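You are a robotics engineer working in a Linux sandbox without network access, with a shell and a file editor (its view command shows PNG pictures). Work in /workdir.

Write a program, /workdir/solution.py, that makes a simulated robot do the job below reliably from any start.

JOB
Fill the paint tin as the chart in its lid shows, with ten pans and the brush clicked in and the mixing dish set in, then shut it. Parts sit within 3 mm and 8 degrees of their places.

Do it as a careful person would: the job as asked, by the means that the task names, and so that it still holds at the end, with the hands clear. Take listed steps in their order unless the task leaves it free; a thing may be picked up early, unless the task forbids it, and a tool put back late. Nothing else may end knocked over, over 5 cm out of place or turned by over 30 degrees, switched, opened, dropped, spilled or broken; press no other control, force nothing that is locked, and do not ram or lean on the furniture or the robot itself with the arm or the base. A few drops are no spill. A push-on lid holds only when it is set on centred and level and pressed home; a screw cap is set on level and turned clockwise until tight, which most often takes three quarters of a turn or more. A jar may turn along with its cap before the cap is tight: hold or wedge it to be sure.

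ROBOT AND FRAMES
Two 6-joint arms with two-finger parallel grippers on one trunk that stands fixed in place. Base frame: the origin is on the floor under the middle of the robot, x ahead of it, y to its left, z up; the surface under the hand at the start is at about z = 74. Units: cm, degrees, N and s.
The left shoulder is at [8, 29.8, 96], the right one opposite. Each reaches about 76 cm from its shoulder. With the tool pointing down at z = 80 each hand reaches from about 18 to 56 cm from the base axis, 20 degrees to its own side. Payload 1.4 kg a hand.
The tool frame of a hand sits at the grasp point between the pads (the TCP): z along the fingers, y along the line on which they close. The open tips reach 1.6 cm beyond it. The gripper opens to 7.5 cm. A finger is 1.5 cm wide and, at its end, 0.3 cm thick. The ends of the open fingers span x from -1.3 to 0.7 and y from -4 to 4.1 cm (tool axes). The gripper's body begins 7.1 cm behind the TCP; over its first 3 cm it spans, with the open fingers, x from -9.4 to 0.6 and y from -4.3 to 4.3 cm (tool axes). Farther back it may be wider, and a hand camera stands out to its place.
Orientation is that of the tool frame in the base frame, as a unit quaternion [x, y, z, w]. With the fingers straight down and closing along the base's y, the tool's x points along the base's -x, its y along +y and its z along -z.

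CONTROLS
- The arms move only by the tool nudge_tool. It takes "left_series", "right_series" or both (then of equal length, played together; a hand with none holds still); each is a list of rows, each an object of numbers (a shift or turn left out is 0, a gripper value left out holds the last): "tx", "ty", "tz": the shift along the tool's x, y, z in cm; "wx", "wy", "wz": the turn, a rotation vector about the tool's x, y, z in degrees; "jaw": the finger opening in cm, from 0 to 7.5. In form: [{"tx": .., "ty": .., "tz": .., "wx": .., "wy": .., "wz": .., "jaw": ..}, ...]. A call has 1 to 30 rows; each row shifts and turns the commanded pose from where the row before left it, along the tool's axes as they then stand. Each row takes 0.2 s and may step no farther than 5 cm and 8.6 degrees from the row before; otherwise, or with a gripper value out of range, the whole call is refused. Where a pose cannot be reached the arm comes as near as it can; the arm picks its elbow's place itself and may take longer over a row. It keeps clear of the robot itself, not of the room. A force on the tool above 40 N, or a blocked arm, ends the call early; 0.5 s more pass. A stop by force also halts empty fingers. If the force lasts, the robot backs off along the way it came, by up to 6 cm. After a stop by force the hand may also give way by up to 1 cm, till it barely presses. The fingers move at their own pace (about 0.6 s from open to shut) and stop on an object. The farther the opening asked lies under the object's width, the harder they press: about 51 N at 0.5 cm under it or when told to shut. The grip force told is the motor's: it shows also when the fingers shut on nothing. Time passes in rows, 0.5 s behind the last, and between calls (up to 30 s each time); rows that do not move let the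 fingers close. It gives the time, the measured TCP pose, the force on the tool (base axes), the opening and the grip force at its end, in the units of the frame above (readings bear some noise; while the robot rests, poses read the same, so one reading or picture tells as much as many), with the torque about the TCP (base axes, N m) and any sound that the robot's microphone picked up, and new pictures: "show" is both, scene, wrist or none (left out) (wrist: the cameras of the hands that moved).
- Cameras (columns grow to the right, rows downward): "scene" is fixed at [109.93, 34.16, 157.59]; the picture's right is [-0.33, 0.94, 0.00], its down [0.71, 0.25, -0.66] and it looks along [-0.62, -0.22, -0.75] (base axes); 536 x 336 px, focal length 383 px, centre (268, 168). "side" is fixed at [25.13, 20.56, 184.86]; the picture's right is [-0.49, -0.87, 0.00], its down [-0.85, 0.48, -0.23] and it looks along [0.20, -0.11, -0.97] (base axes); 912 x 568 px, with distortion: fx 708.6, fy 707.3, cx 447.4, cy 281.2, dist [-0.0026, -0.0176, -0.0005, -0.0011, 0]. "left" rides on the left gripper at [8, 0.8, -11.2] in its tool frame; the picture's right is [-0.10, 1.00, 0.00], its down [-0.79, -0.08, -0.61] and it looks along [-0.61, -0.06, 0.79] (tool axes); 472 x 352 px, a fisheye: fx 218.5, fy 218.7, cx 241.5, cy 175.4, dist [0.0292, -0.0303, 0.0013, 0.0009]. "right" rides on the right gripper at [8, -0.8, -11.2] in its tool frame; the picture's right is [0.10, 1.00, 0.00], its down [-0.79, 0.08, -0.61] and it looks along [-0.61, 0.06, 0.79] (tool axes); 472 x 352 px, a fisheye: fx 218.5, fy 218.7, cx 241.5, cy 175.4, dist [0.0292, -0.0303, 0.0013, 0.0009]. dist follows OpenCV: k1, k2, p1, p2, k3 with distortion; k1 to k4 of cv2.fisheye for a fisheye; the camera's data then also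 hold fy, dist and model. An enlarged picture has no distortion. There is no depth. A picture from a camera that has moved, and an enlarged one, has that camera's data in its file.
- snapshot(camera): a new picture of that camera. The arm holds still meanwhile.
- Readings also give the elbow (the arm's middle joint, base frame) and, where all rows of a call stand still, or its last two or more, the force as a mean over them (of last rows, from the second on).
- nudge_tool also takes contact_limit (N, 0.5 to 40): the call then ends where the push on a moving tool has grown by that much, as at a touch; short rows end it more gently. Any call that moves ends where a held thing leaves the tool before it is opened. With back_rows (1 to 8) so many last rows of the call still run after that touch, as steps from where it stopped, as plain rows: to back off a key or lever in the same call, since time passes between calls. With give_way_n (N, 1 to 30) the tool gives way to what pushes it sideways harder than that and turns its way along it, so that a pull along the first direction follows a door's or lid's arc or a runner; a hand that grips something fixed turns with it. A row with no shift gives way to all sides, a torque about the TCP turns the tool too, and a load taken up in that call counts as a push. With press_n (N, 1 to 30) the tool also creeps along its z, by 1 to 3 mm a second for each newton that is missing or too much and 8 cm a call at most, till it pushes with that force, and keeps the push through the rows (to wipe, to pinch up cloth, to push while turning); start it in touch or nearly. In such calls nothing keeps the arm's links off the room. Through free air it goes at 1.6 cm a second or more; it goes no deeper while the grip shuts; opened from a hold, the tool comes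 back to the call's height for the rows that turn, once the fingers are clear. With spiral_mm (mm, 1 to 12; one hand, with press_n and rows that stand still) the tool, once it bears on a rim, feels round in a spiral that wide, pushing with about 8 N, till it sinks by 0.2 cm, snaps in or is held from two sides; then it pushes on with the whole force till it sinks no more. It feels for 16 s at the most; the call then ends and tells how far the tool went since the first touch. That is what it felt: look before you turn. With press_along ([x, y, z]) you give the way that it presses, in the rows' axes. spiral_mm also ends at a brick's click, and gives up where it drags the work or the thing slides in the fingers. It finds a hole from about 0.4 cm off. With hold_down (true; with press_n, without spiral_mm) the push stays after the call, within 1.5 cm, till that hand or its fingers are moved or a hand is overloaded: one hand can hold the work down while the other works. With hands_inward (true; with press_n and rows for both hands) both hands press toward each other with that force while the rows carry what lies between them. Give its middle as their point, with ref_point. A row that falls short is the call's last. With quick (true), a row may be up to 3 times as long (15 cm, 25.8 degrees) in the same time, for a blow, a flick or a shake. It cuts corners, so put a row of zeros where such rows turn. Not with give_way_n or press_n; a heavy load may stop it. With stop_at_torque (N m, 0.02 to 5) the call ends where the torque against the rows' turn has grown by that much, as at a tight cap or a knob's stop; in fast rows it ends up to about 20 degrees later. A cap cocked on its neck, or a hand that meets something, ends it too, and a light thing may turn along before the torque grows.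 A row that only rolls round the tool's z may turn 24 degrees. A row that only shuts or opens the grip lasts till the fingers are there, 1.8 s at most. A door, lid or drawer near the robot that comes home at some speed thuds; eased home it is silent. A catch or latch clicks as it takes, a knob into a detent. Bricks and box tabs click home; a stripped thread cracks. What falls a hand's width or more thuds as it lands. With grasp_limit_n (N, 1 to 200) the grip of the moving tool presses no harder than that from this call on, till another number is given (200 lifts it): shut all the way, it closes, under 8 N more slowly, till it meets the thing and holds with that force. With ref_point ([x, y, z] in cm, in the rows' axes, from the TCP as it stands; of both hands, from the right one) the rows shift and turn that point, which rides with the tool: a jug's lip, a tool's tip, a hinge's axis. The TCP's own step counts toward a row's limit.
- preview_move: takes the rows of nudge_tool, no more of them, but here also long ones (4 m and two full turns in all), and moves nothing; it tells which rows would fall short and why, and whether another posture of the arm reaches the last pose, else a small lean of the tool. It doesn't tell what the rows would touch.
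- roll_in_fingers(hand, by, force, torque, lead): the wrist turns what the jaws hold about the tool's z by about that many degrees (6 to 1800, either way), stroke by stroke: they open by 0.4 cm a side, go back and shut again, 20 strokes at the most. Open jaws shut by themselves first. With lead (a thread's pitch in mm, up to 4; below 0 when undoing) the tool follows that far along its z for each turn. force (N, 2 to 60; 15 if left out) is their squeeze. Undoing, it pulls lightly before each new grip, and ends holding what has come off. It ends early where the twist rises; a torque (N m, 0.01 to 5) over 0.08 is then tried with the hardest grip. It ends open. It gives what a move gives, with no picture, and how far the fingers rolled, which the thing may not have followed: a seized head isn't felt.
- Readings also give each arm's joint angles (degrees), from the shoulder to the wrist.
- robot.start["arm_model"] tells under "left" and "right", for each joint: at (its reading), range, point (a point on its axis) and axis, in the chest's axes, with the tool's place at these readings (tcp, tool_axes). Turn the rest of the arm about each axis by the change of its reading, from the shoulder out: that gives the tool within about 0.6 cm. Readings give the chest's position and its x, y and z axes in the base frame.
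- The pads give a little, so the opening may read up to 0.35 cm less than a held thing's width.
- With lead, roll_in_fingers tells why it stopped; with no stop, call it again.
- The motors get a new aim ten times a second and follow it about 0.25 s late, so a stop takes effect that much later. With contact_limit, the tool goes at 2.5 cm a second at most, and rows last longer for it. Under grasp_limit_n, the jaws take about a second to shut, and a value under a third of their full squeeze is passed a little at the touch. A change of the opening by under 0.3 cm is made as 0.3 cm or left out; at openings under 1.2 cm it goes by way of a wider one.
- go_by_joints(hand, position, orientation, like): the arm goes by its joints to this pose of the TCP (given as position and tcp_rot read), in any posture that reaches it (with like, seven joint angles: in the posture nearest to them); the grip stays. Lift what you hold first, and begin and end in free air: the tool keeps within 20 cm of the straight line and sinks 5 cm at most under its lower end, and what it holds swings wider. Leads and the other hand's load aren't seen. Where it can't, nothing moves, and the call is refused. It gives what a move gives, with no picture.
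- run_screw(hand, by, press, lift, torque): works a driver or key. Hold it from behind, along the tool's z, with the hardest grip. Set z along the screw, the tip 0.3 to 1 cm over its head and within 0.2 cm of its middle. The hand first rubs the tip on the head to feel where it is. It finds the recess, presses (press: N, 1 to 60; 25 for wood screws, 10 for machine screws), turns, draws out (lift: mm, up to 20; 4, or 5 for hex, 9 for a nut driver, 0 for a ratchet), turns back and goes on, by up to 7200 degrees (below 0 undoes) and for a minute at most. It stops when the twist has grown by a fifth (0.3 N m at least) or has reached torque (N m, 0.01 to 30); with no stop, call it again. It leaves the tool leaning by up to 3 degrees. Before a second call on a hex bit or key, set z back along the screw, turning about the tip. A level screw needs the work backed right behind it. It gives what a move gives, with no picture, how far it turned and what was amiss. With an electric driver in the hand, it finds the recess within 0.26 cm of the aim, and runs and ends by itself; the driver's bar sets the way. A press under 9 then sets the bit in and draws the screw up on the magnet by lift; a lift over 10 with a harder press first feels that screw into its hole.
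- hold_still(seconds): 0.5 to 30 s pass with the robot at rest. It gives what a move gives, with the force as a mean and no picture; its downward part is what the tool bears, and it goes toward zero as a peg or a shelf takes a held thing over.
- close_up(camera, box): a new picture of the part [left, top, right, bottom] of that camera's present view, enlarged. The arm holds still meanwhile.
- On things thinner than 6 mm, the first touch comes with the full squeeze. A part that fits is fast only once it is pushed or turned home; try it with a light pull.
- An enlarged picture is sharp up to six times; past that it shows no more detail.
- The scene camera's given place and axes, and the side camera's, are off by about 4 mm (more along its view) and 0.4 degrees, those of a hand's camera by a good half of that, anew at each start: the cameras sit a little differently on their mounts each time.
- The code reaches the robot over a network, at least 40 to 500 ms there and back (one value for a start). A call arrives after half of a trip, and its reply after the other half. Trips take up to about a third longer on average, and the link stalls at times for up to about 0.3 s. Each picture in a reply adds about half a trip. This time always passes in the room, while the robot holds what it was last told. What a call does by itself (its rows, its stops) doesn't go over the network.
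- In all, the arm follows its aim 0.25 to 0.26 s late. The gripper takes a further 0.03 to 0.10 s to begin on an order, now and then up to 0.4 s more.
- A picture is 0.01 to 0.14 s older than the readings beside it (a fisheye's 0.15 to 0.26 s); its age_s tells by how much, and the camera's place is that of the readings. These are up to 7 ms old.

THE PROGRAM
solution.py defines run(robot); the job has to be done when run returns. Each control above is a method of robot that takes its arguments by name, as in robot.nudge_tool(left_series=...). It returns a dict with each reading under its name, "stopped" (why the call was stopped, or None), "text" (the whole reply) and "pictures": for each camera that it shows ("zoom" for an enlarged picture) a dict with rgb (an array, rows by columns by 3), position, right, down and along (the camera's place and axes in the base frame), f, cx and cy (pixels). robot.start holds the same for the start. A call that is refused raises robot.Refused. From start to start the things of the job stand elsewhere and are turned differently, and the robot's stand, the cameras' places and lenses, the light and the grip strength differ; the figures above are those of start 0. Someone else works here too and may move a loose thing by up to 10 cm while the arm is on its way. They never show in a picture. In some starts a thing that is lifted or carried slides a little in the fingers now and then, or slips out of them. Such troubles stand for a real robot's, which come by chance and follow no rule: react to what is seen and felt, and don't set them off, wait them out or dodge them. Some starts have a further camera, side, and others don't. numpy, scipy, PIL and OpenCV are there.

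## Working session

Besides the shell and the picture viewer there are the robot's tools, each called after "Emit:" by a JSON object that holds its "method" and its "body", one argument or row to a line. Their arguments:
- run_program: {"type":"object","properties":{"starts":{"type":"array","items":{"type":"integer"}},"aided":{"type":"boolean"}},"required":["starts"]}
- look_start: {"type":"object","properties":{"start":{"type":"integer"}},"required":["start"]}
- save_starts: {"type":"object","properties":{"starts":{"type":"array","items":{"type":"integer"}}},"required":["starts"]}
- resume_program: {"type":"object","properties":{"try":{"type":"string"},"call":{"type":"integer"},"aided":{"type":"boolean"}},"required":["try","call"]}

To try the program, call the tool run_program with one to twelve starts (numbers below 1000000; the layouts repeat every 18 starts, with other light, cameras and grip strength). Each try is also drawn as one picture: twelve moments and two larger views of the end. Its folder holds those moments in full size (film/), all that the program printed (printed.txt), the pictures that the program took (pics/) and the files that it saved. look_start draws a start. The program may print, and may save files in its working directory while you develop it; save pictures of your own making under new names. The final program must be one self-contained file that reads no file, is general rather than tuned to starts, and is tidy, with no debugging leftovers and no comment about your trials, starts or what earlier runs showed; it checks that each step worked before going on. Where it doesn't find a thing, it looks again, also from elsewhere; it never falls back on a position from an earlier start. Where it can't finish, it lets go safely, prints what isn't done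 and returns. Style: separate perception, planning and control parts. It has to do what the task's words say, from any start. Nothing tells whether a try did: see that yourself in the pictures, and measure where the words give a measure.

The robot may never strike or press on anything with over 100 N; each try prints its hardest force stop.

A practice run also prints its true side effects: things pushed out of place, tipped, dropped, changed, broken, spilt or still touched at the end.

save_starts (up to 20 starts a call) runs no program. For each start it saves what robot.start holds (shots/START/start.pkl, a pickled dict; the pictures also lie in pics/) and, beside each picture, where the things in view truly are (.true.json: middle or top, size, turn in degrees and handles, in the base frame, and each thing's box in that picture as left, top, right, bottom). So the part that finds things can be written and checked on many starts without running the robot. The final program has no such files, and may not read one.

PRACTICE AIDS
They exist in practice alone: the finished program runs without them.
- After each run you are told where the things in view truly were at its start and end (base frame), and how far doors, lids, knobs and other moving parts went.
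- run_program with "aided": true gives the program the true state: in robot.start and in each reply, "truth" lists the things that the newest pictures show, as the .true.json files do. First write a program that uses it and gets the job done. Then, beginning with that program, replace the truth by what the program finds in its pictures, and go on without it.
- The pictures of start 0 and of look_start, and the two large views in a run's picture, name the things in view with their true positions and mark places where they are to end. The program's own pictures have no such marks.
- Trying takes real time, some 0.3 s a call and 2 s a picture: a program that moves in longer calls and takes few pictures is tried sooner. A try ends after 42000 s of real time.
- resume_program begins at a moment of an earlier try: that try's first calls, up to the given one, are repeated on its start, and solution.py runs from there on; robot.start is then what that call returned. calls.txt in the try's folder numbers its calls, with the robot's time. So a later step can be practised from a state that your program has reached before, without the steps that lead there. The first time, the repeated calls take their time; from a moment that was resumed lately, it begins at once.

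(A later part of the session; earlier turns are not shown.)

```bash
cd /workdir; cat src/b_edges.py src/c_shapes.py src/d_find.py
```

```text
# =============================================================================
# Perception: fitting the edges of a known shape to pictures
# =============================================================================


class Edges:
    """Points along a model's edges, each with its tangent and the way to its whiter side."""

    def __init__(self, rows=None):
        self.rows = np.zeros((0, 10)) if rows is None else rows

    def add(self, start, end, whiter, count, weight=1.0):
        start, end = np.asarray(start, float), np.asarray(end, float)
        rows = np.empty((count, 10))
        rows[:, :3] = start + np.outer((np.arange(count) + 0.5) / count, end - start)
        rows[:, 3:6], rows[:, 6:9], rows[:, 9] = unit(end - start), whiter, weight
        self.rows = np.vstack([self.rows, rows])

    def placed(self, m):
        rows = self.rows.copy()
        rows[:, :3] = apply(m, rows[:, :3])
        rows[:, 3:6] = rows[:, 3:6] @ m[:3, :3].T
        rows[:, 6:9] = rows[:, 6:9] @ m[:3, :3].T
        return Edges(rows)

    def only(self, keep):
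        return Edges(self.rows[keep])

    def __add__(self, other):
        return Edges(np.vstack([self.rows, other.rows]))

    @property
    def points(self):
        return self.rows[:, :3]


def rectangle_sides(centre, half_x, half_y, trim):
    """Start, end and outward direction of the four sides of a level rectangle."""
    centre = np.asarray(centre, float)
    for sign in (-1, 1):
        out = np.array([sign, 0.0, 0.0])
        run = np.array([0.0, half_y - trim, 0.0])
        yield centre + out * half_x - run, centre + out * half_x + run, out
        out = np.array([0.0, sign, 0.0])
        run = np.array([half_x - trim, 0.0, 0.0])
        yield centre + out * half_y - run, centre + out * half_y + run, out


def search_edges(view, pixels, normals, reach):
    """Along each normal, the offset and contrast of the best step up in whiteness."""
    offsets = np.arange(-reach - 3, reach + 3.01, 0.5)
    spots = pixels[:, None] + normals[:, None] * offsets[:, None]
    side = np.column_stack([-normals[:, 1], normals[:, 0]])[:, None]
    profile = sum(view.sample(view.whiteness, spots + side * k) for k in (-1, 0, 1)) / 3
    slope = ndimage.gaussian_filter1d(profile, 1.3, axis=1, order=1, mode="nearest")
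    peak = np.zeros(slope.shape, bool)
    peak[:, 6:-6] = (slope[:, 6:-6] >= slope[:, 5:-7]) & (slope[:, 6:-6] > slope[:, 7:-5])
    score = np.where(peak, slope * np.exp(-0.5 * (offsets / reach) ** 2), -1.0)
    rows, best = np.arange(len(pixels)), np.clip(score.argmax(1), 6, len(offsets) - 7)
    a, b, c = (slope[rows, best + k] for k in (-1, 0, 1))
    fine = np.clip(0.5 * (a - c) / np.minimum(a - 2 * b + c, -1e-6), -1, 1)
    dark, light = (255 * profile[rows, best + k] ** (1 / GAMMA) for k in (-3, 3))
    contrast = np.where(score[rows, best] > 0, (light - dark) / (light + dark + 30), 0.0)
    return offsets[best] + 0.5 * fine, contrast


def match_edges(view, edges, reach):
    """Which edge points are in sight, where the picture has them, their normals and weights."""
    pixels = view.project(edges.points)
    tangents = unit(view.project(edges.points + 0.01 * edges.rows[:, 3:6]) - pixels)
    normals = np.column_stack([-tangents[:, 1], tangents[:, 0]])
    whiter = view.project(edges.points + 0.01 * edges.rows[:, 6:9]) - pixels
    normals *= np.where(np.sum(normals * whiter, 1) < 0, -1.0, 1.0)[:, None]
    seen = view.shows(pixels, 4) & ~view.covered(pixels) & (edges.rows[:, 9] > 0)
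    if not seen.any():
        return seen, np.zeros((0, 2)), np.zeros((0, 2)), np.zeros(0)
    offsets, contrast = search_edges(view, pixels[seen], normals[seen], reach)
    weights = np.clip((contrast - 0.04) / 0.1, 0, 1) * edges.rows[seen, 9]
    return seen, pixels[seen] + normals[seen] * offsets[:, None], normals[seen], weights


class Fit:
    """The outcome of fit_edges."""

    def __init__(self, model_pose, extra, share, count, covariance):
        self.pose, self.extra, self.share, self.count = model_pose, extra, share, count
        self.covariance = covariance

    def doubt(self, point=(0.0, 0.0, 0.0)):
        """The standard deviation, in cm, of the place of a point of the model."""
        x, y, z = point
        lever = np.radians([[0, z, -y], [-z, 0, x], [y, -x, 0]])
        jacobian = np.hstack([np.eye(3), lever])
        return float(np.sqrt(np.trace(jacobian @ self.covariance[:6, :6] @ jacobian.T)))


def fit_edges(sights, guess, spread, reaches, extra=()):
    """Refine a model's pose, and its further parameters, on its edges in pictures.

    sights pairs each view with a function of (eye, extra) that gives the Edges seen from eye, in
    the model's frame. spread holds how far shift, turn and extra may stray from the guess;
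    reaches the search widths, in cm.
    """
    spread, extra = np.asarray(spread, float), np.asarray(extra, float)
    x = np.zeros(len(spread))
    for reach in reaches:
        current = moved(guess, x)
        matches = []
        for view, model in sights:
            eye = apply(inverse(current), view.position)
            edges = model(eye, extra + x[6:])
            width = np.clip(reach * view.scale_at(apply(current, edges.points.mean(0))), 1.5, 60.0)
            seen, spots, normals, weights = match_edges(view, edges.placed(current), width)
            points = edges.points[seen]
            drifts = [model(eye, extra + x[6:] + 0.01 * e).points[seen] - points
                      for e in np.eye(len(extra))]
            drifts = np.reshape(drifts, (len(extra), len(points), 3)) / 0.01
            matches.append((view, points, drifts, spots, normals, weights, width))
        base = x[6:].copy()

        def misses(x):
            m = moved(guess, x)
            return np.concatenate([
                np.sum((view.project(apply(m, points + np.tensordot(x[6:] - base, drifts, 1)))
                        - spots) * normals, 1)
                for view, points, drifts, spots, normals, _, _ in matches])

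        weights = np.concatenate([m[5] for m in matches])
        widths = np.concatenate([np.full(len(m[5]), m[6]) for m in matches])
        miss = misses(x)
        jacobian = np.column_stack([(misses(x + 1e-3 * e) - miss) / 1e-3 for e in np.eye(len(x))])
        step = np.zeros(len(x))
        for softness in (0.6, 0.4, 0.3, 0.3):
            noise = softness * widths
            w = weights / (1 + ((miss + jacobian @ step) / noise) ** 2) ** 2 / noise ** 2
            normal = jacobian.T @ (jacobian * w[:, None]) + np.diag(spread ** -2)
            step = -np.linalg.solve(normal, jacobian.T @ (w * miss) + x / spread ** 2)
        x = x + step
    agree = (np.abs(misses(x)) < np.maximum(0.9, 0.4 * widths)) & (weights > 0.1)
    return Fit(moved(guess, x), extra + x[6:], agree.sum() / max(len(agree), 1), int(agree.sum()),
               np.linalg.inv(normal))

# =============================================================================
# Perception: the shapes of the tin, the parts and the fingers
# =============================================================================

# Tin frame: origin under the middle of its base, x toward the dish, y toward the lid.
TIN_HALF = np.array([8.9, 5.9])
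TIN_FLOOR, RIB_TOP, CLIP_TOP, TIN_RIM, CHART_Z = 0.3, 0.6, 1.1, 1.3, 0.475
LID_Y = 11.81
CELLS = [(-6.8 + 2.2 * i, y) for y in (2.7, -2.7) for i in range(5)]
DISH_SEAT = shift(5.8, 0, TIN_FLOOR + 0.55)
BRUSH_SEAT = shift(-2.4, 0, TIN_FLOOR + 0.45) @ spin(z=-90)
HINGE = shift(0, 5.9, TIN_RIM)

# Part frames: origin in the middle, y along the length, z up when seated.
PAN_HALF = np.array([0.95, 1.5, 0.5])
PAINT_HALF = np.array([0.85, 1.4])
DISH_HALF = np.array([1.5, 4.2, 0.55])
BRUSH_HALF = np.array([0.45, 5.2, 0.45])

TIP_Z = 1.6
TABLE_Z = 74.0
LYING_Z = TABLE_Z + 1.2


def lid_frame(raised):
    """Carries the flat-open lid, in the tin's frame, to where it is when raised by an angle."""
    return HINGE @ spin(x=raised) @ inverse(HINGE)


def chart_edges():
    edges = Edges()
    for x, y in CELLS:
        for a, b, out in rectangle_sides([x - 0.01, LID_Y + y, CHART_Z], 0.902, 1.695, 0.25):
            edges.add(a, b, out, 5 if out[0] else 3)
    return edges


CHART_EDGES = chart_edges()


def tray_edges(eye, centre, half_x, half_y, free_slope):
    """The border of a tray's white floor, where the tray's own wall does not hide it."""
    edges = Edges()
    for a, b, out in rectangle_sides(centre, half_x, half_y, 0.8):
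        slope = (eye - a) @ out / max(eye[2] - a[2], 1e-3)
        edges.add(a, b, -out, 30 if out[0] else 44, float(slope < free_slope))
    return edges


def tin_edges(eye, extra):
    """The open tin; extra holds how far the lid is raised."""
    lid = lid_frame(extra[0])
    lid_eye = apply(inverse(lid), eye)
    chart = CHART_EDGES + tray_edges(lid_eye, [0, LID_Y, CHART_Z], 8.32, 5.313, 0.25)
    return tray_edges(eye, [0, 0, TIN_FLOOR], 8.595, 5.586, 0.05) + chart.placed(lid)


def block_edges(eye, half, taper, radii, density):
    """The outline of a white block against darker surroundings.

    The block narrows downward by taper a side; radii round its bottom, upright and top edges.
    """
    def corner(signs):
        inset = taper * (signs[2] < 0)
        return np.array(signs) * (half - [inset, inset, 0])

    def normal(axis, sign):
        return unit(np.eye(3)[axis] * sign - UP * (taper / half[2] / 2 if axis < 2 else 0))

    edges = Edges()
    for axis in range(3):
        a, b = (axis + 1) % 3, (axis + 2) % 3
        for sign_a, sign_b in itertools.product((-1, 1), repeat=2):
            signs = np.ones(3)
            signs[a], signs[b] = sign_a, sign_b
            start, end = corner(signs - 2 * np.eye(3)[axis]), corner(signs)
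            middle, faces = (start + end) / 2, (normal(a, sign_a), normal(b, sign_b))
            if ((eye - middle) @ faces[0] > 0) == ((eye - middle) @ faces[1] > 0):
                continue
            run = (end - start) / 2 - 0.25 * unit(end - start)
            out = unit(np.cross(middle - eye, run))
            out *= np.sign(out @ middle)
            middle += radii[1 if axis == 2 else 1 + int(signs[2])] * (out - faces[0] - faces[1])
            edges.add(middle - run, middle + run, -out, max(3, round(density * half[axis])))
    return edges


def top_edges(eye, half, count):
    """Where a block's bright top meets the darker sides that face the eye."""
    edges = Edges()
    for a, b, out in rectangle_sides([0, 0, half[2]], half[0] - 0.01, half[1] - 0.01, 0.25):
        if eye[2] > half[2] and (eye - a) @ out > 1.0:
            edges.add(a, b, -out, count, 0.5)
    return edges


def paint_edges(eye, extra=(), far_side=True):
    """The border of a pan's paint against the bright rim."""
    edges = Edges()
    for a, b, out in rectangle_sides([0, 0, PAN_HALF[2]], *PAINT_HALF, 0.2):
        beyond = (eye - a) @ out
        if eye[2] > PAN_HALF[2] and (far_side or beyond > -5.0):
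            offset = 0.019 * out if beyond > 0 else 0.004 * out + 0.008 * UP
            edges.add(a + offset, b + offset, out, 18 if out[0] else 12)
    return edges


def pan_outline(eye, extra=()):
    return block_edges(eye, PAN_HALF, 0.034, (0.1, 0.15, 0.02), 10)


def pan_edges(eye, extra=()):
    return pan_outline(eye) + paint_edges(eye) + top_edges(eye, PAN_HALF, 10)


def near_paint_edges(eye, extra=()):
    return paint_edges(eye, far_side=False)


def far_rim_edges(eye, extra=()):
    """The far rim of a held pan: it lies in the fingers' shade and is darker than what is behind it."""
    edges = Edges()
    out = np.array([-np.sign(eye[0]), 0.0, 0.0])
    middle = out * (PAN_HALF[0] - 0.025) + UP * PAN_HALF[2]
    edges.add(middle - [0, 1.1, 0], middle + [0, 1.1, 0], out, 22)
    return edges


def well_edges():
    """The borders of the dish's three wells."""
    edges = Edges()
    for y, angle in itertools.product((-2.705, 0.0, 2.705), range(0, 360, 15)):
        out, run = turn([0, 0, angle]).T[:2]
        middle = np.array([0.0, y, DISH_HALF[2]]) + 1.136 * out
        edges.add(middle - run, middle + run, out, 1)
    return edges


WELL_EDGES = well_edges()


def dish_edges(eye, extra=()):
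    """The border of the dish's top."""
    outline = block_edges(eye, DISH_HALF, 0.03, (0.1, 0.15, 0.15), 8)
    return outline.only(outline.points[:, 2] > 0.4) + top_edges(eye, DISH_HALF + [0.025, 0.025, -0.01], 16)


def cone_edges(eye, start, end, count):
    """The outline of a stretch of the brush, between two (place along it, radius) pairs."""
    edges = Edges()
    axis = np.array([0.0, 1.0, 0.0])
    toward = unit(eye * [1, 0, 1])
    across = np.cross(axis, toward)
    (y0, r0), (y1, r1) = start, end
    for sign in (-1, 1):
        edges.add(axis * (y0 + 0.15) + sign * r0 * across, axis * (y1 - 0.15) + sign * r1 * across,
                  -sign * across, count)
    return edges


def ring_edges(eye, place, radius, inward):
    """The middle of the ring round the brush at a place along it, as the eye sees it."""
    edges = Edges()
    axis = np.array([0.0, 1.0, 0.0])
    toward = unit(eye * [1, 0, 1])
    across = np.cross(axis, toward)
    middle = axis * place + 0.95 * radius * toward
    edges.add(middle - 0.5 * radius * across, middle + 0.5 * radius * across, inward * axis, 6, 2.0)
    return edges


def handle_edges(eye, extra=()):
    butt = ring_edges(eye, -BRUSH_HALF[1], 0.25 if eye[1] > -BRUSH_HALF[1] else -0.25, 1)
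    return cone_edges(eye, (-4.8, 0.45), (1.86, 0.45), 24) + ring_edges(eye, 1.86, 0.45, -1) + butt


def ferrule_edges(eye, extra=()):
    return cone_edges(eye, (1.86, 0.45), (3.47, 0.3), 8) + ring_edges(eye, 3.47, 0.3, -1)


def finger_edges(jaw, eye):
    """The outline of the two fingertips in the tool's frame."""
    edges = Edges()
    for side in (-1, 1):
        def outer(up):
            return [0.6, side * (jaw / 2 + 0.271 + 0.178 * up), TIP_Z - up]

        def inner(x, up):
            return [x, side * (jaw / 2 + 0.015 + 0.016 * up), TIP_Z - up]

        edges.add(outer(0.3), outer(1.8), [0, side, 0], 12)
        edges.add([0.6, side * (jaw / 2 + 0.03), 1.467], [0.6, side * (jaw / 2 + 0.1), 1.467], UP, 2, 3)
        if jaw / 2 - side * eye[1] > 0.6:
            edges.add(inner(-1.002, 0.3), inner(-2.943, 3.0), [0, -side, 0], 14)
            edges.add(inner(0.4, 0.0), inner(-0.55, 0.0), [0, -side, 0], 5)
    return edges


def finger_section(side, jaw, up):
    """The corners of a finger's cross-section, so far above its tip, in the tool's frame."""
    thickness = 0.28 + 0.18 * min(up, 2.8) + 0.55 * max(up - 2.8, 0.0)
    return [[x, side * (jaw / 2 + y), TIP_Z - up]
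            for x in (0.62, -0.75 - 0.75 * up) for y in (0.0, thickness)]


def box_corners(half):
    return np.array(list(itertools.product((-1, 1), repeat=3))) * half


def cover_solid(view, corners, margin):
    """Mark in a view the pixels that a convex solid hides, with a margin in cm."""
    pairs = np.array(list(itertools.combinations(corners, 2)))
    points = np.concatenate([pairs[:, 0] * t + pairs[:, 1] * (1 - t) for t in np.linspace(0, 1, 5)])
    hull = cv2.convexHull(np.clip(view.project(points), -4000, 4000).astype(np.int32))
    width = margin * view.scale_at(view.position + 12.0 * view.pose[:3, 2])
    cv2.fillConvexPoly(view.cover, hull, 1)
    cv2.polylines(view.cover, [hull], True, 1, max(1, int(2 * width)))


def cover_hand(view, tool, jaw, margin):
    """Mark in a hand camera's view what the hand itself hides."""
    for side in (-1, 1):
        for low, high in ((0.0, 2.8), (2.8, 8.7)):
            corners = finger_section(side, jaw, low) + finger_section(side, jaw, high)
            cover_solid(view, apply(tool, corners), margin)
    cover_solid(view, apply(tool @ shift(-4.4, 0, -8.5), box_corners([5.2, 5.6, 1.5])), margin)
# =============================================================================
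# Perception: finding the tin
# =============================================================================


def tin_template(cell):
    """How white the open tin is from above, about its hinge, with zero mean."""
    x, y = np.meshgrid(np.arange(-9.0, 9.01, cell), np.arange(-12.0, 12.01, cell) + 5.9)
    white = np.zeros(x.shape, np.float32)
    white[(np.abs(x) < 8.45) & (np.abs(y) < 5.45)] = 0.8
    white[(np.abs(x) < 8.3) & (np.abs(y - LID_Y) < 5.3)] = 1.0
    for cell_x, cell_y in CELLS:
        white[(np.abs(x - cell_x) < 0.9) & (np.abs(y - LID_Y - cell_y) < 1.7)] = 0.1
    white -= ndimage.gaussian_filter(white, 1.5 / cell, mode="constant", cval=0.35)
    return white - white.mean()


def search_tin(view, guess, span, turns, cell):
    """The pose near the guess, within a span and by one of the turns, that looks most like the tin."""
    template = tin_template(cell)
    best, best_pose = -np.inf, guess
    for angle in turns:
        hinge = guess @ shift(y=5.9) @ spin(z=angle)
        x_range, y_range = (-9.0 - span, 9.01 + span), (-12.0 - span, 12.01 + span)
        image, seen = view.plan_view(hinge @ shift(z=0.5), x_range, y_range, cell)
        white, seen = image.min(axis=2).astype(np.float32), seen.astype(np.float32)
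        blurred = [cv2.GaussianBlur(a, (0, 0), 1.5 / cell) for a in (white * seen, seen)]
        detail = (white - blurred[0] / (blurred[1] + 1e-3)) * seen
        _, score, _, spot = cv2.minMaxLoc(cv2.matchTemplate(detail, template, cv2.TM_CCORR))
        if score > best:
            best, best_pose = score, hinge @ shift(spot[0] * cell - span, spot[1] * cell - span - 5.9)
    return best_pose


def fit_tin(view, guess, raised=0.0, reaches=(1.0, 0.8, 0.6, 0.45, 0.3, 0.2, 0.12, 0.1)):
    """The fit of the open tin. If its lid seems to have risen, the base is also sought from the lid."""
    def fit(start, widths):
        return fit_edges([(view, tin_edges)], start, [2, 2, 2, 6, 6, 6, 2], widths, [raised])

    fits = [fit(guess, reaches)]
    if abs(fits[0].extra[0] - raised) > 2.5:
        fits.append(fit(fits[0].pose @ lid_frame(fits[0].extra[0] - raised), reaches[-4:]))
    return max(fits, key=lambda fit: fit.share)


def best_tin(view, guesses, raised, chart):
    """The first good fit of the open tin from any of the guesses, else the best fair one, or None."""
    fair = []
    for guess, options in guesses:
        fit = fit_tin(view, guess, raised, **options)
        if fit.share > 0.68 and fit.count > 80 and fit.pose[2, 2] > 0.9 and shows_chart(view, fit, chart):
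            if fit.share > 0.85:
                return fit
            fair.append(fit)
    return max(fair, key=lambda fit: fit.share, default=None)


def find_tin(view, guess, span, chart=None):
    """The fit of the open tin, turned any way, within a span of the guess; or None."""
    def guesses():
        for height in (0.0, 2.0, -2.0, 4.0):
            rough = search_tin(view, shift(z=height) @ guess, span, np.arange(0, 360, 8), 0.5)
            for flip in (0, 180):
                flipped = rough @ HINGE @ spin(z=flip) @ inverse(HINGE)
                yield search_tin(view, flipped, 1.5, (-6, -3, 0, 3, 6), 0.25), {}

    return best_tin(view, guesses(), 0.0, chart)


def track_tin(view, guess, raised, chart):
    """The fit of the open tin, searched the more widely the less it is where it was; or None."""
    def guesses():
        yield guess, {"reaches": (0.25, 0.2, 0.12, 0.1)}
        yield guess, {}
        for start in (guess, pose(turn([0, 0, heading(guess[:3, 0])]), [*guess[:2, 3], TABLE_Z + 0.8])):
            for height in (0.0, -1.7, 1.7):
                yield search_tin(view, shift(z=height) @ start, 4.5, (-8, -4, 0, 4, 8), 0.25), {}

    return best_tin(view, guesses(), raised, chart) or find_tin(view, guess, 13.0, chart)
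```

```bash
cd /workdir; cat src/e_parts.py src/f_refit.py
```

```text
# =============================================================================
# Perception: finding the parts and telling their colours
# =============================================================================

# Each paint's colour as a share of the white beside it.
PAINTS = {"yellow": (1.0, 0.85, 0.14), "orange": (1.0, 0.55, 0.14), "red": (0.86, 0.12, 0.17),
          "pink": (0.98, 0.46, 0.73), "purple": (0.5, 0.23, 0.71), "blue": (0.18, 0.36, 0.8),
          "teal": (0.08, 0.69, 0.72), "green": (0.26, 0.66, 0.15), "brown": (0.54, 0.3, 0.12),
          "black": (0.13, 0.13, 0.14), "grey": (0.62, 0.65, 0.68), "white": (1.0, 1.0, 0.98)}
GLARES = np.linspace(0.0, 0.4, 9)


class Part:
    """A part as last seen. A pan whose paint is not in sight has the name "blank"."""

    def __init__(self, name, part_pose, share=1.0, half=None):
        self.name, self.pose, self.share = name, part_pose, share
        self.half = {"dish": DISH_HALF, "brush": BRUSH_HALF}.get(name, PAN_HALF) if half is None else half

    @property
    def position(self):
        return self.pose[:3, 3]

    @property
    def corners(self):
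        return apply(self.pose, box_corners(self.half))

    @property
    def upright(self):
        return self.pose[2, 2] > 0.62

    def at(self, part_pose):
        return Part(self.name, part_pose, self.share, self.half)

    def apart(self, place):
        """The level distance of the part's middle from a place."""
        return length((self.position - place)[:2])

    def distance(self, points):
        """How far points are from the part's box."""
        outside = np.abs(apply(inverse(self.pose), points)) - self.half
        return np.linalg.norm(np.maximum(outside, 0.0), axis=-1)


def colour_costs(colour):
    """How badly each paint explains a colour, allowing for shade and for glare."""
    costs = []
    for paint in PAINTS.values():
        options = (np.array(paint) ** 2 + GLARES[:, None] ** 2) ** 0.5
        gains = options @ colour / np.sum(options ** 2, 1)
        misses = np.linalg.norm(options * gains[:, None] - colour, axis=1)
        costs.append(np.min((misses / 0.07) ** 2 + (np.log(gains + 1e-3) / 0.17) ** 2 + (GLARES / 0.25) ** 2))
    return np.array(costs)


def face_points(half_x, half_y, z):
    x, y = np.meshgrid(np.linspace(-half_x, half_x, 5), np.linspace(-half_y, half_y, 7))
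    return np.column_stack([x.ravel(), y.ravel(), np.full(x.size, z)])


def paint_name(view, pan):
    """The name of the paint in a pan at this pose."""
    paint = np.median(view.colours(view.project(apply(pan, face_points(0.55, 1.1, 0.47)))), 0)
    rim = np.concatenate([np.linspace(a, b, 8) for a, b, _ in rectangle_sides([0, 0, 0.5], 0.9, 1.45, 0.2)])
    white = view.colours(view.project(apply(pan, rim)))
    white = white[np.argsort(white.sum(1))[len(white) // 2:]].mean(0)
    return list(PAINTS)[int(np.argmin(colour_costs(paint / np.maximum(white, 1.0))))]


def chart_costs(view, fit):
    """For each of CELLS, how badly each paint explains its patch in the lid; None if out of sight."""
    costs = []
    for x, y in CELLS:
        patch = fit.pose @ lid_frame(fit.extra[0]) @ shift(x, LID_Y + y, CHART_Z)
        inside = apply(patch, face_points(0.55, 1.2, 0.0))
        beside = apply(patch @ shift(y=np.sign(y) * 2.05), face_points(0.6, 0.05, 0.0))
        seen = view.in_sight(inside), view.in_sight(beside)
        if min(seen[0].mean(), seen[1].mean()) < 0.4:
            costs.append(None)
            continue
        colour, white = (np.median(view.colours(view.project(points[keep])), 0)
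                         for points, keep in zip((inside, beside), seen))
        costs.append(colour_costs(colour / np.maximum(white, 1.0)))
    return costs


def read_chart(readings):
    """The paint that the chart shows for each of CELLS, from chart_costs of views; None if unclear."""
    costs = [[cost for cost in cell if cost is not None] for cell in zip(*readings)]
    if not all(costs):
        return None
    costs = np.array([np.min(cell, 0) for cell in costs])
    cells, paints = linear_sum_assignment(costs)
    return [list(PAINTS)[i] for i in paints] if costs[cells, paints].max() < 25 else None


def shows_chart(view, fit, chart):
    """Whether most patches in sight have the colours that they should have at this fit."""
    if chart is None:
        return True
    agree = [list(PAINTS)[int(cost.argmin())] == name
             for name, cost in zip(chart, chart_costs(view, fit)) if cost is not None]
    return sum(agree) >= 0.5 * len(agree)


def paint_outlines(view, scale):
    """Corners of four-sided patches, as large as a pan's paint, that a white rim encloses."""
    white = cv2.GaussianBlur(view.rgb.min(axis=2), (0, 0), 0.7).astype(np.float32)
    size = int(0.8 * scale) | 1
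    white /= cv2.blur(cv2.dilate(white, np.ones((size, size))), (size, size)) + 1.0
    rgb = cv2.GaussianBlur(view.rgb, (0, 0), 0.7).astype(np.float32)
    greyness = rgb.min(axis=2) / (rgb.max(axis=2) + 15.0)
    masks = [white < level for level in (0.35, 0.45, 0.55, 0.65, 0.73, 0.8, 0.87)]
    masks += [greyness < level for level in (0.35, 0.5, 0.65)]
    found = []
    for mask in masks:
        for contour in cv2.findContours(mask.astype(np.uint8), cv2.RETR_LIST, cv2.CHAIN_APPROX_SIMPLE)[0]:
            area = -cv2.contourArea(contour, oriented=True)
            if not 0.6 < area / scale ** 2 < 9.0:
                continue
            hull = cv2.convexHull(contour)
            if area < 0.88 * cv2.contourArea(hull) or len(hull) < 4:
                continue
            corners = cv2.approxPolyN(hull, 4).reshape(-1, 2).astype(np.float32)
            if (area > 0.88 * cv2.contourArea(corners) and view.shows(corners).all()
                    and all(length(corners.mean(0) - c.mean(0)) > 0.1 * scale for c in found)):
                found.append(corners)
    return found


def poses_from_outline(view, corners):
    """The poses of a pan that put its paint's corners at these pixels."""
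    rays = view.rays(corners)
    ahead = unit(rays.mean(0))
    across = unit(np.cross(view.pose[:3, 1], ahead))
    camera = pose(np.column_stack([across, np.cross(ahead, across), ahead]), view.position)
    rays = rays @ camera[:3, :3]
    flat = rays[:, :2] / rays[:, 2:]
    if cv2.contourArea(flat.astype(np.float32), oriented=True) > 0:
        flat = flat[::-1]
    model = np.array([[1, 1, 0], [-1, 1, 0], [-1, -1, 0], [1, -1, 0]]) * np.r_[PAINT_HALF, 0]
    poses = []
    for first in (0, 1):
        _, turns, shifts, _ = cv2.solvePnPGeneric(model, np.roll(flat, first, 0), np.eye(3), None,
                                                  flags=cv2.SOLVEPNP_IPPE)
        poses += [camera @ pose(cv2.Rodrigues(r)[0], t.ravel()) @ shift(z=-PAN_HALF[2])
                  for r, t in zip(turns, shifts) if np.isfinite(r).all()]
    return poses


def fit_block(view, model, guess, reaches=(0.15, 0.1, 0.06, 0.04, 0.03)):
    return fit_edges([(view, model)], guess, [1, 1, 1, 15, 15, 15], reaches)


def at_height(view, part_pose, height):
    """Whether a part's distance suits a part that lies at about this height."""
    return abs(part_pose[2, 3] - height) < 1.0 + 0.09 * length(part_pose[:3, 3] - view.position)


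def find_pans(view, near):
    """The pans whose paint shows in an enlarged picture of the surroundings of a point."""
    parts = []
    for corners in paint_outlines(view, view.scale_at(near)):
        fits = [fit_block(view, pan_edges, guess) for guess in poses_from_outline(view, corners)
                if abs(guess[2, 3] - near[2]) < 0.25 * length(near - view.position)]
        parts += [Part(paint_name(view, fit.pose), fit.pose, fit.share + 0.1 * (fit.pose[2, 2] - 1))
                  for fit in fits if fit.count > 60 and at_height(view, fit.pose, near[2])]
    return best_apart([part for part in parts if part.share > 0.55])


def best_apart(parts):
    """Of parts that claim the same place, the ones that fit best."""
    kept = []
    for part in sorted(parts, key=lambda part: -part.share):
        if all(part.apart(other.position) > 1.4 for other in kept):
            kept.append(part)
    return kept


def patches(view, mask, height, least):
    """Middle, yaw of the short side and sizes of the patches of a mask, laid on a level plane."""
    found = []
    for contour in cv2.findContours(mask.astype(np.uint8), cv2.RETR_EXTERNAL, cv2.CHAIN_APPROX_SIMPLE)[0]:
        points = view.onto_plane(contour[:, 0], shift(z=height))[:, :2].astype(np.float32)
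        if len(points) > 3 and cv2.contourArea(points) > least:
            middle, (a, b), yaw = cv2.minAreaRect(points)
            found.append((np.r_[middle, height], yaw if a < b else yaw + 90, min(a, b), max(a, b)))
    return found


def white_patches(view, near):
    white = cv2.GaussianBlur(view.rgb.min(axis=2), (0, 0), 1.5).astype(np.float32)
    ground, top = np.median(white[view.cover == 0]), np.percentile(white, 99.8)
    masks = [cv2.morphologyEx((white > ground + level * (top - ground)).astype(np.uint8), cv2.MORPH_OPEN,
                              np.ones((5, 5))) for level in (0.3, 0.6)]
    return [patch for mask in masks for patch in patches(view, mask, near[2] + 0.3, 1.2)]


COARSE = (0.7, 0.5, 0.35, 0.2, 0.1, 0.06, 0.04)


def dish_sights(view, dish):
    """The view for the dish's border, and with its light tones spread out for the wells."""
    top = np.percentile(view.sample(view.whiteness, view.project(apply(dish, face_points(1.3, 4.0, 0.55)))), 85)
    light = view.in_channel((view.whiteness / max(top, 0.05) - 0.55) / 0.5)
    return [(view, dish_edges), (light, lambda eye, _: WELL_EDGES)]


def fit_dish(view, guess, spread=(1, 1, 1, 5, 5, 10), reaches=COARSE):
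    border = fit_edges([(view, dish_edges)], guess, spread, reaches[:-2])
    return fit_edges(dish_sights(view, border.pose), border.pose, spread, (0.2, 0.12, 0.08, 0.05))


def find_dish(view, near):
    """The dish, as a list of one or none."""
    fits = [fit_dish(view, pose(turn([0, 0, yaw]), middle - 0.3 * UP))
            for middle, yaw, short, long in white_patches(view, near) if 7.0 < long < 11.0 and 2.0 < short < 5.5]
    return best_apart([Part("dish", fit.pose, fit.share) for fit in fits
                       if fit.share > 0.6 and fit.count > 90 and at_height(view, fit.pose, near[2])])[:1]


LIES = [spin(x=180), spin(y=90), spin(y=-90), spin(x=90), spin(x=-90)]


def find_toppled(view, near, known):
    """Pans that lie on a side or face down, among the white patches of a picture."""
    parts = []
    for middle, yaw, short, long in white_patches(view, near):
        if long > 5.0 or any(part.distance(middle) < 0.7 for part in known):
            continue
        for lie, angle in itertools.product(LIES, (0, 90)):
            guess = pose(turn([0, 0, yaw + angle]), middle - 0.3 * UP) @ lie
            facing = unit(apply(inverse(guess), view.position))[2] > 0.2
            fit = fit_edges([(view, pan_edges if facing else pan_outline)], guess,
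                            [0.7, 0.7, 0.7, 6, 6, 6], COARSE[1:])
            if fit.share > 0.7 and fit.count > 25 and at_height(view, fit.pose, near[2]):
                parts.append(Part(paint_name(view, fit.pose) if facing else "blank", fit.pose, fit.share))
    return best_apart(parts)


def brush_sights(view):
    """The view measured by the handle's red and by the ferrule's gold, each with its edges."""
    r, g, b = np.moveaxis(view.rgb.astype(np.float32), 2, 0)
    red = (r - 2.2 * g + 0.8 * np.minimum(b, g)) / (r + 20)
    gold = (g - 0.5 * r - 0.8 * b) / (g + 30)
    return [(view.in_channel(red / 0.6), handle_edges), (view.in_channel(gold / 0.25 + 0.3), ferrule_edges)]


def shows_ferrule(sights, brush):
    """Whether the handle's red gives way to gold where this pose of the brush has its ferrule."""
    (red, _), (gold, _) = sights
    points = apply(brush, np.outer(np.linspace(2.1, 3.2, 8), [0, 1, 0]))
    pixels = red.project(points)
    return (red.in_sight(points).mean() > 0.7 and np.median(red.sample(red.whiteness, pixels)) < 0.4
            and np.median(gold.sample(gold.whiteness, pixels)) > 0.45)


def find_brush(view, near):
    """The brush, as a list of one or none."""
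    sights = brush_sights(view)
    size = int(0.35 * view.scale_at(near)) | 1
    red = cv2.morphologyEx((sights[0][0].whiteness > 0.5).astype(np.uint8), cv2.MORPH_CLOSE, np.ones((size, size)))
    parts = []
    for middle, yaw, short, long in patches(view, red, near[2] + 0.4, 2.0):
        if 5.0 < long < 9.0 and short < 1.8:
            for flip in (0, 180):
                guess = pose(turn([0, 0, yaw + flip]), middle) @ shift(y=1.7)
                fit = fit_edges(sights, guess, [1, 1, 1, 4, 0.01, 8], COARSE[1:])
                if fit.share > 0.55 and shows_ferrule(sights, fit.pose):
                    parts.append(Part("brush", fit.pose, fit.share))
    return sorted(parts, key=lambda part: -part.share)[:1]


def find_parts(view, near):
    """All the parts in an enlarged picture of the surroundings of a point."""
    parts = find_dish(view, near) + find_brush(view, near)
    parts += [pan for pan in find_pans(view, near) if all(part.distance(pan.position) > 0.3 for part in parts)]
    return parts + find_toppled(view, near, parts)


def find_spots(view):
    """Places on the table where something small stands out from its ground, the plainest first."""
    cell, span = 0.3, 45.0
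    plane = shift(*view.position[:2], LYING_Z)
    image, seen = view.plan_view(plane, (-span, span), (-span, span), cell)
    lab = cv2.cvtColor(image, cv2.COLOR_RGB2LAB)
    ground = cv2.medianBlur(lab, 27).astype(np.float32)
    change = lab - ground
    change[..., 0] *= np.where(change[..., 0] > 0, 0.6, 0.3)
    strength = cv2.GaussianBlur(np.linalg.norm(change, axis=2), (0, 0), 1.5)
    grain = cv2.medianBlur(np.minimum(10 * strength, 255).astype(np.uint8), 35) / 10
    strength *= cv2.erode(seen.astype(np.uint8), np.ones((5, 5))) / (1.5 + grain)
    peaks = (strength == cv2.dilate(strength, np.ones((13, 13)))) & (strength > 1.5)
    rows, columns = np.nonzero(peaks)
    order = np.argsort(-strength[peaks])
    places = np.column_stack([columns * cell - span, rows * cell - span, 0 * rows])[order]
    return list(zip(apply(plane, places), strength[peaks][order]))


def is_bare(view, place, radius):
    """Whether a picture shows one even colour all round a place."""
    image, seen = view.plan_view(pose(position=place), (-radius, radius), (-radius, radius), 0.2)
    image = cv2.medianBlur(image, 5).astype(np.float32)
    colour = np.median(image[seen], 0) if seen.mean() > 0.8 else np.inf
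    return bool(np.abs(image[seen] - colour).max(initial=0) < 14 + 0.15 * np.mean(colour) < np.inf)
# =============================================================================
# Perception: measuring a known part anew, where it lies or in the fingers
# =============================================================================

FINE = (0.15, 0.1, 0.06, 0.04, 0.03)


def fit_part(view, part, spread, reaches):
    """The fit of a part's edges, starting from where the part is taken to be."""
    if part.name == "dish":
        return fit_dish(view, part.pose, spread, reaches)
    if part.name == "brush":
        return fit_edges(brush_sights(view), part.pose, np.multiply(spread, [1, 1, 1, 1, 0.001, 1]), reaches)
    facing = part.name != "blank" and unit(apply(inverse(part.pose), view.position))[2] > 0.1
    return fit_edges([(view, pan_edges if facing else pan_outline)], part.pose, spread, reaches)


def fit_held_pan(view, part, spread, reaches):
    shade = view.in_channel(((view.rgb.min(axis=2) + 8.0) / 255) ** 0.65)
    return fit_edges([(view, near_paint_edges), (shade, far_rim_edges)], part.pose, spread, reaches)


def fit_paint(view, part, spread, reaches):
    return fit_edges([(view, paint_edges)], part.pose, spread, reaches)


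def refit_part(view, part, starts, spread, enough, fitter=fit_part):
    """The part as a view shows it, searched from a few starting poses; None if none fits."""
    best = None
    for start in starts:
        for reaches in (FINE, (0.5, 0.35, 0.25) + FINE):
            fit = fitter(view, part.at(part.pose @ start), spread, reaches)
            if fit.count > 25 and (best is None or fit.share > best.share):
                best = fit
        if best is not None and best.share > enough + 0.25:
            break
    return Part(part.name, best.pose, best.share) if best is not None and best.share > enough else None


def refit_lying(view, part):
    starts = [shift()] + [shift(*(0.6 * sign * axis)) for axis in np.eye(3) for sign in (-1, 1)]
    return refit_part(view, part, starts, [1, 1, 1, 4, 4, 5], 0.47)


def refit_held(view, part, anew):
    """A held part; it may have slid along the pads or turned about the line on which they close.

    A pan is best known from before it was gripped, so that pose stays for as long as it fits.
    """
    if part.name in ("dish", "brush"):
        spread = [0.1, 0.8, 0.4, 8, 1.5, 1.5]
        starts = [shift(y=y) @ spin(x=pitch) for y, pitch in ((0, 0), (0, 8), (0, -8), (0.8, 0), (-0.8, 0))]
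        return refit_part(view, part, starts, spread, 0.45)
    bare = copy.copy(view)
    bare.cover = np.zeros_like(view.cover)
    still = fit_edges([(bare, near_paint_edges)], part.pose, [1e-3, 0.2, 1e-3, 0.2, 1e-2, 0.5], (0.2, 0.15, 0.1, 0.08))
    if still.share > 0.8 and not anew:
        return Part(part.name, still.pose, still.share)
    starts = [shift(), shift(z=-0.3), spin(y=15), spin(y=-15), shift(x=0.4), shift(x=-0.4), shift(z=-0.6)]
    return refit_part(bare, part, starts, [0.4, 0.1, 0.4, 1, 12, 1], 0.68, fit_held_pan)


def refit_seated(view, part):
    """A part in the tin, taken to lie at about its seat's height."""
    starts = [shift(x, y) for x, y in ((0, 0), (0.4, 0), (-0.4, 0), (0, 0.4), (0, -0.4))]
    if part.name in ("dish", "brush"):
        return refit_part(view, part, starts, [0.5, 0.5, 0.02, 2, 2, 4], 0.4)
    found = refit_part(view, part, starts, [0.5, 0.5, 0.02, 2, 8, 4], 0.5, fit_paint)
    return found if found is not None and paint_name(view, found.pose) == part.name else None


def fit_fingers(view, tool, jaw):
    """Where the fingers are in a hand camera's picture, as a pose of the tool."""
    view.cover[:] = 0
    sights = [(view, lambda eye, _: finger_edges(jaw, eye))]
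    starts = [shift()] + [shift(x, y) for x in (-0.4, 0.0, 0.4) for y in (-0.35, 0.0, 0.35)]
    return max((fit_edges(sights, tool @ start, [0.3, 0.3, 0.3, 0.01, 0.01, 0.01], (0.35, 0.25) + FINE[:-1])
                for start in starts), key=lambda fit: fit.share)
```

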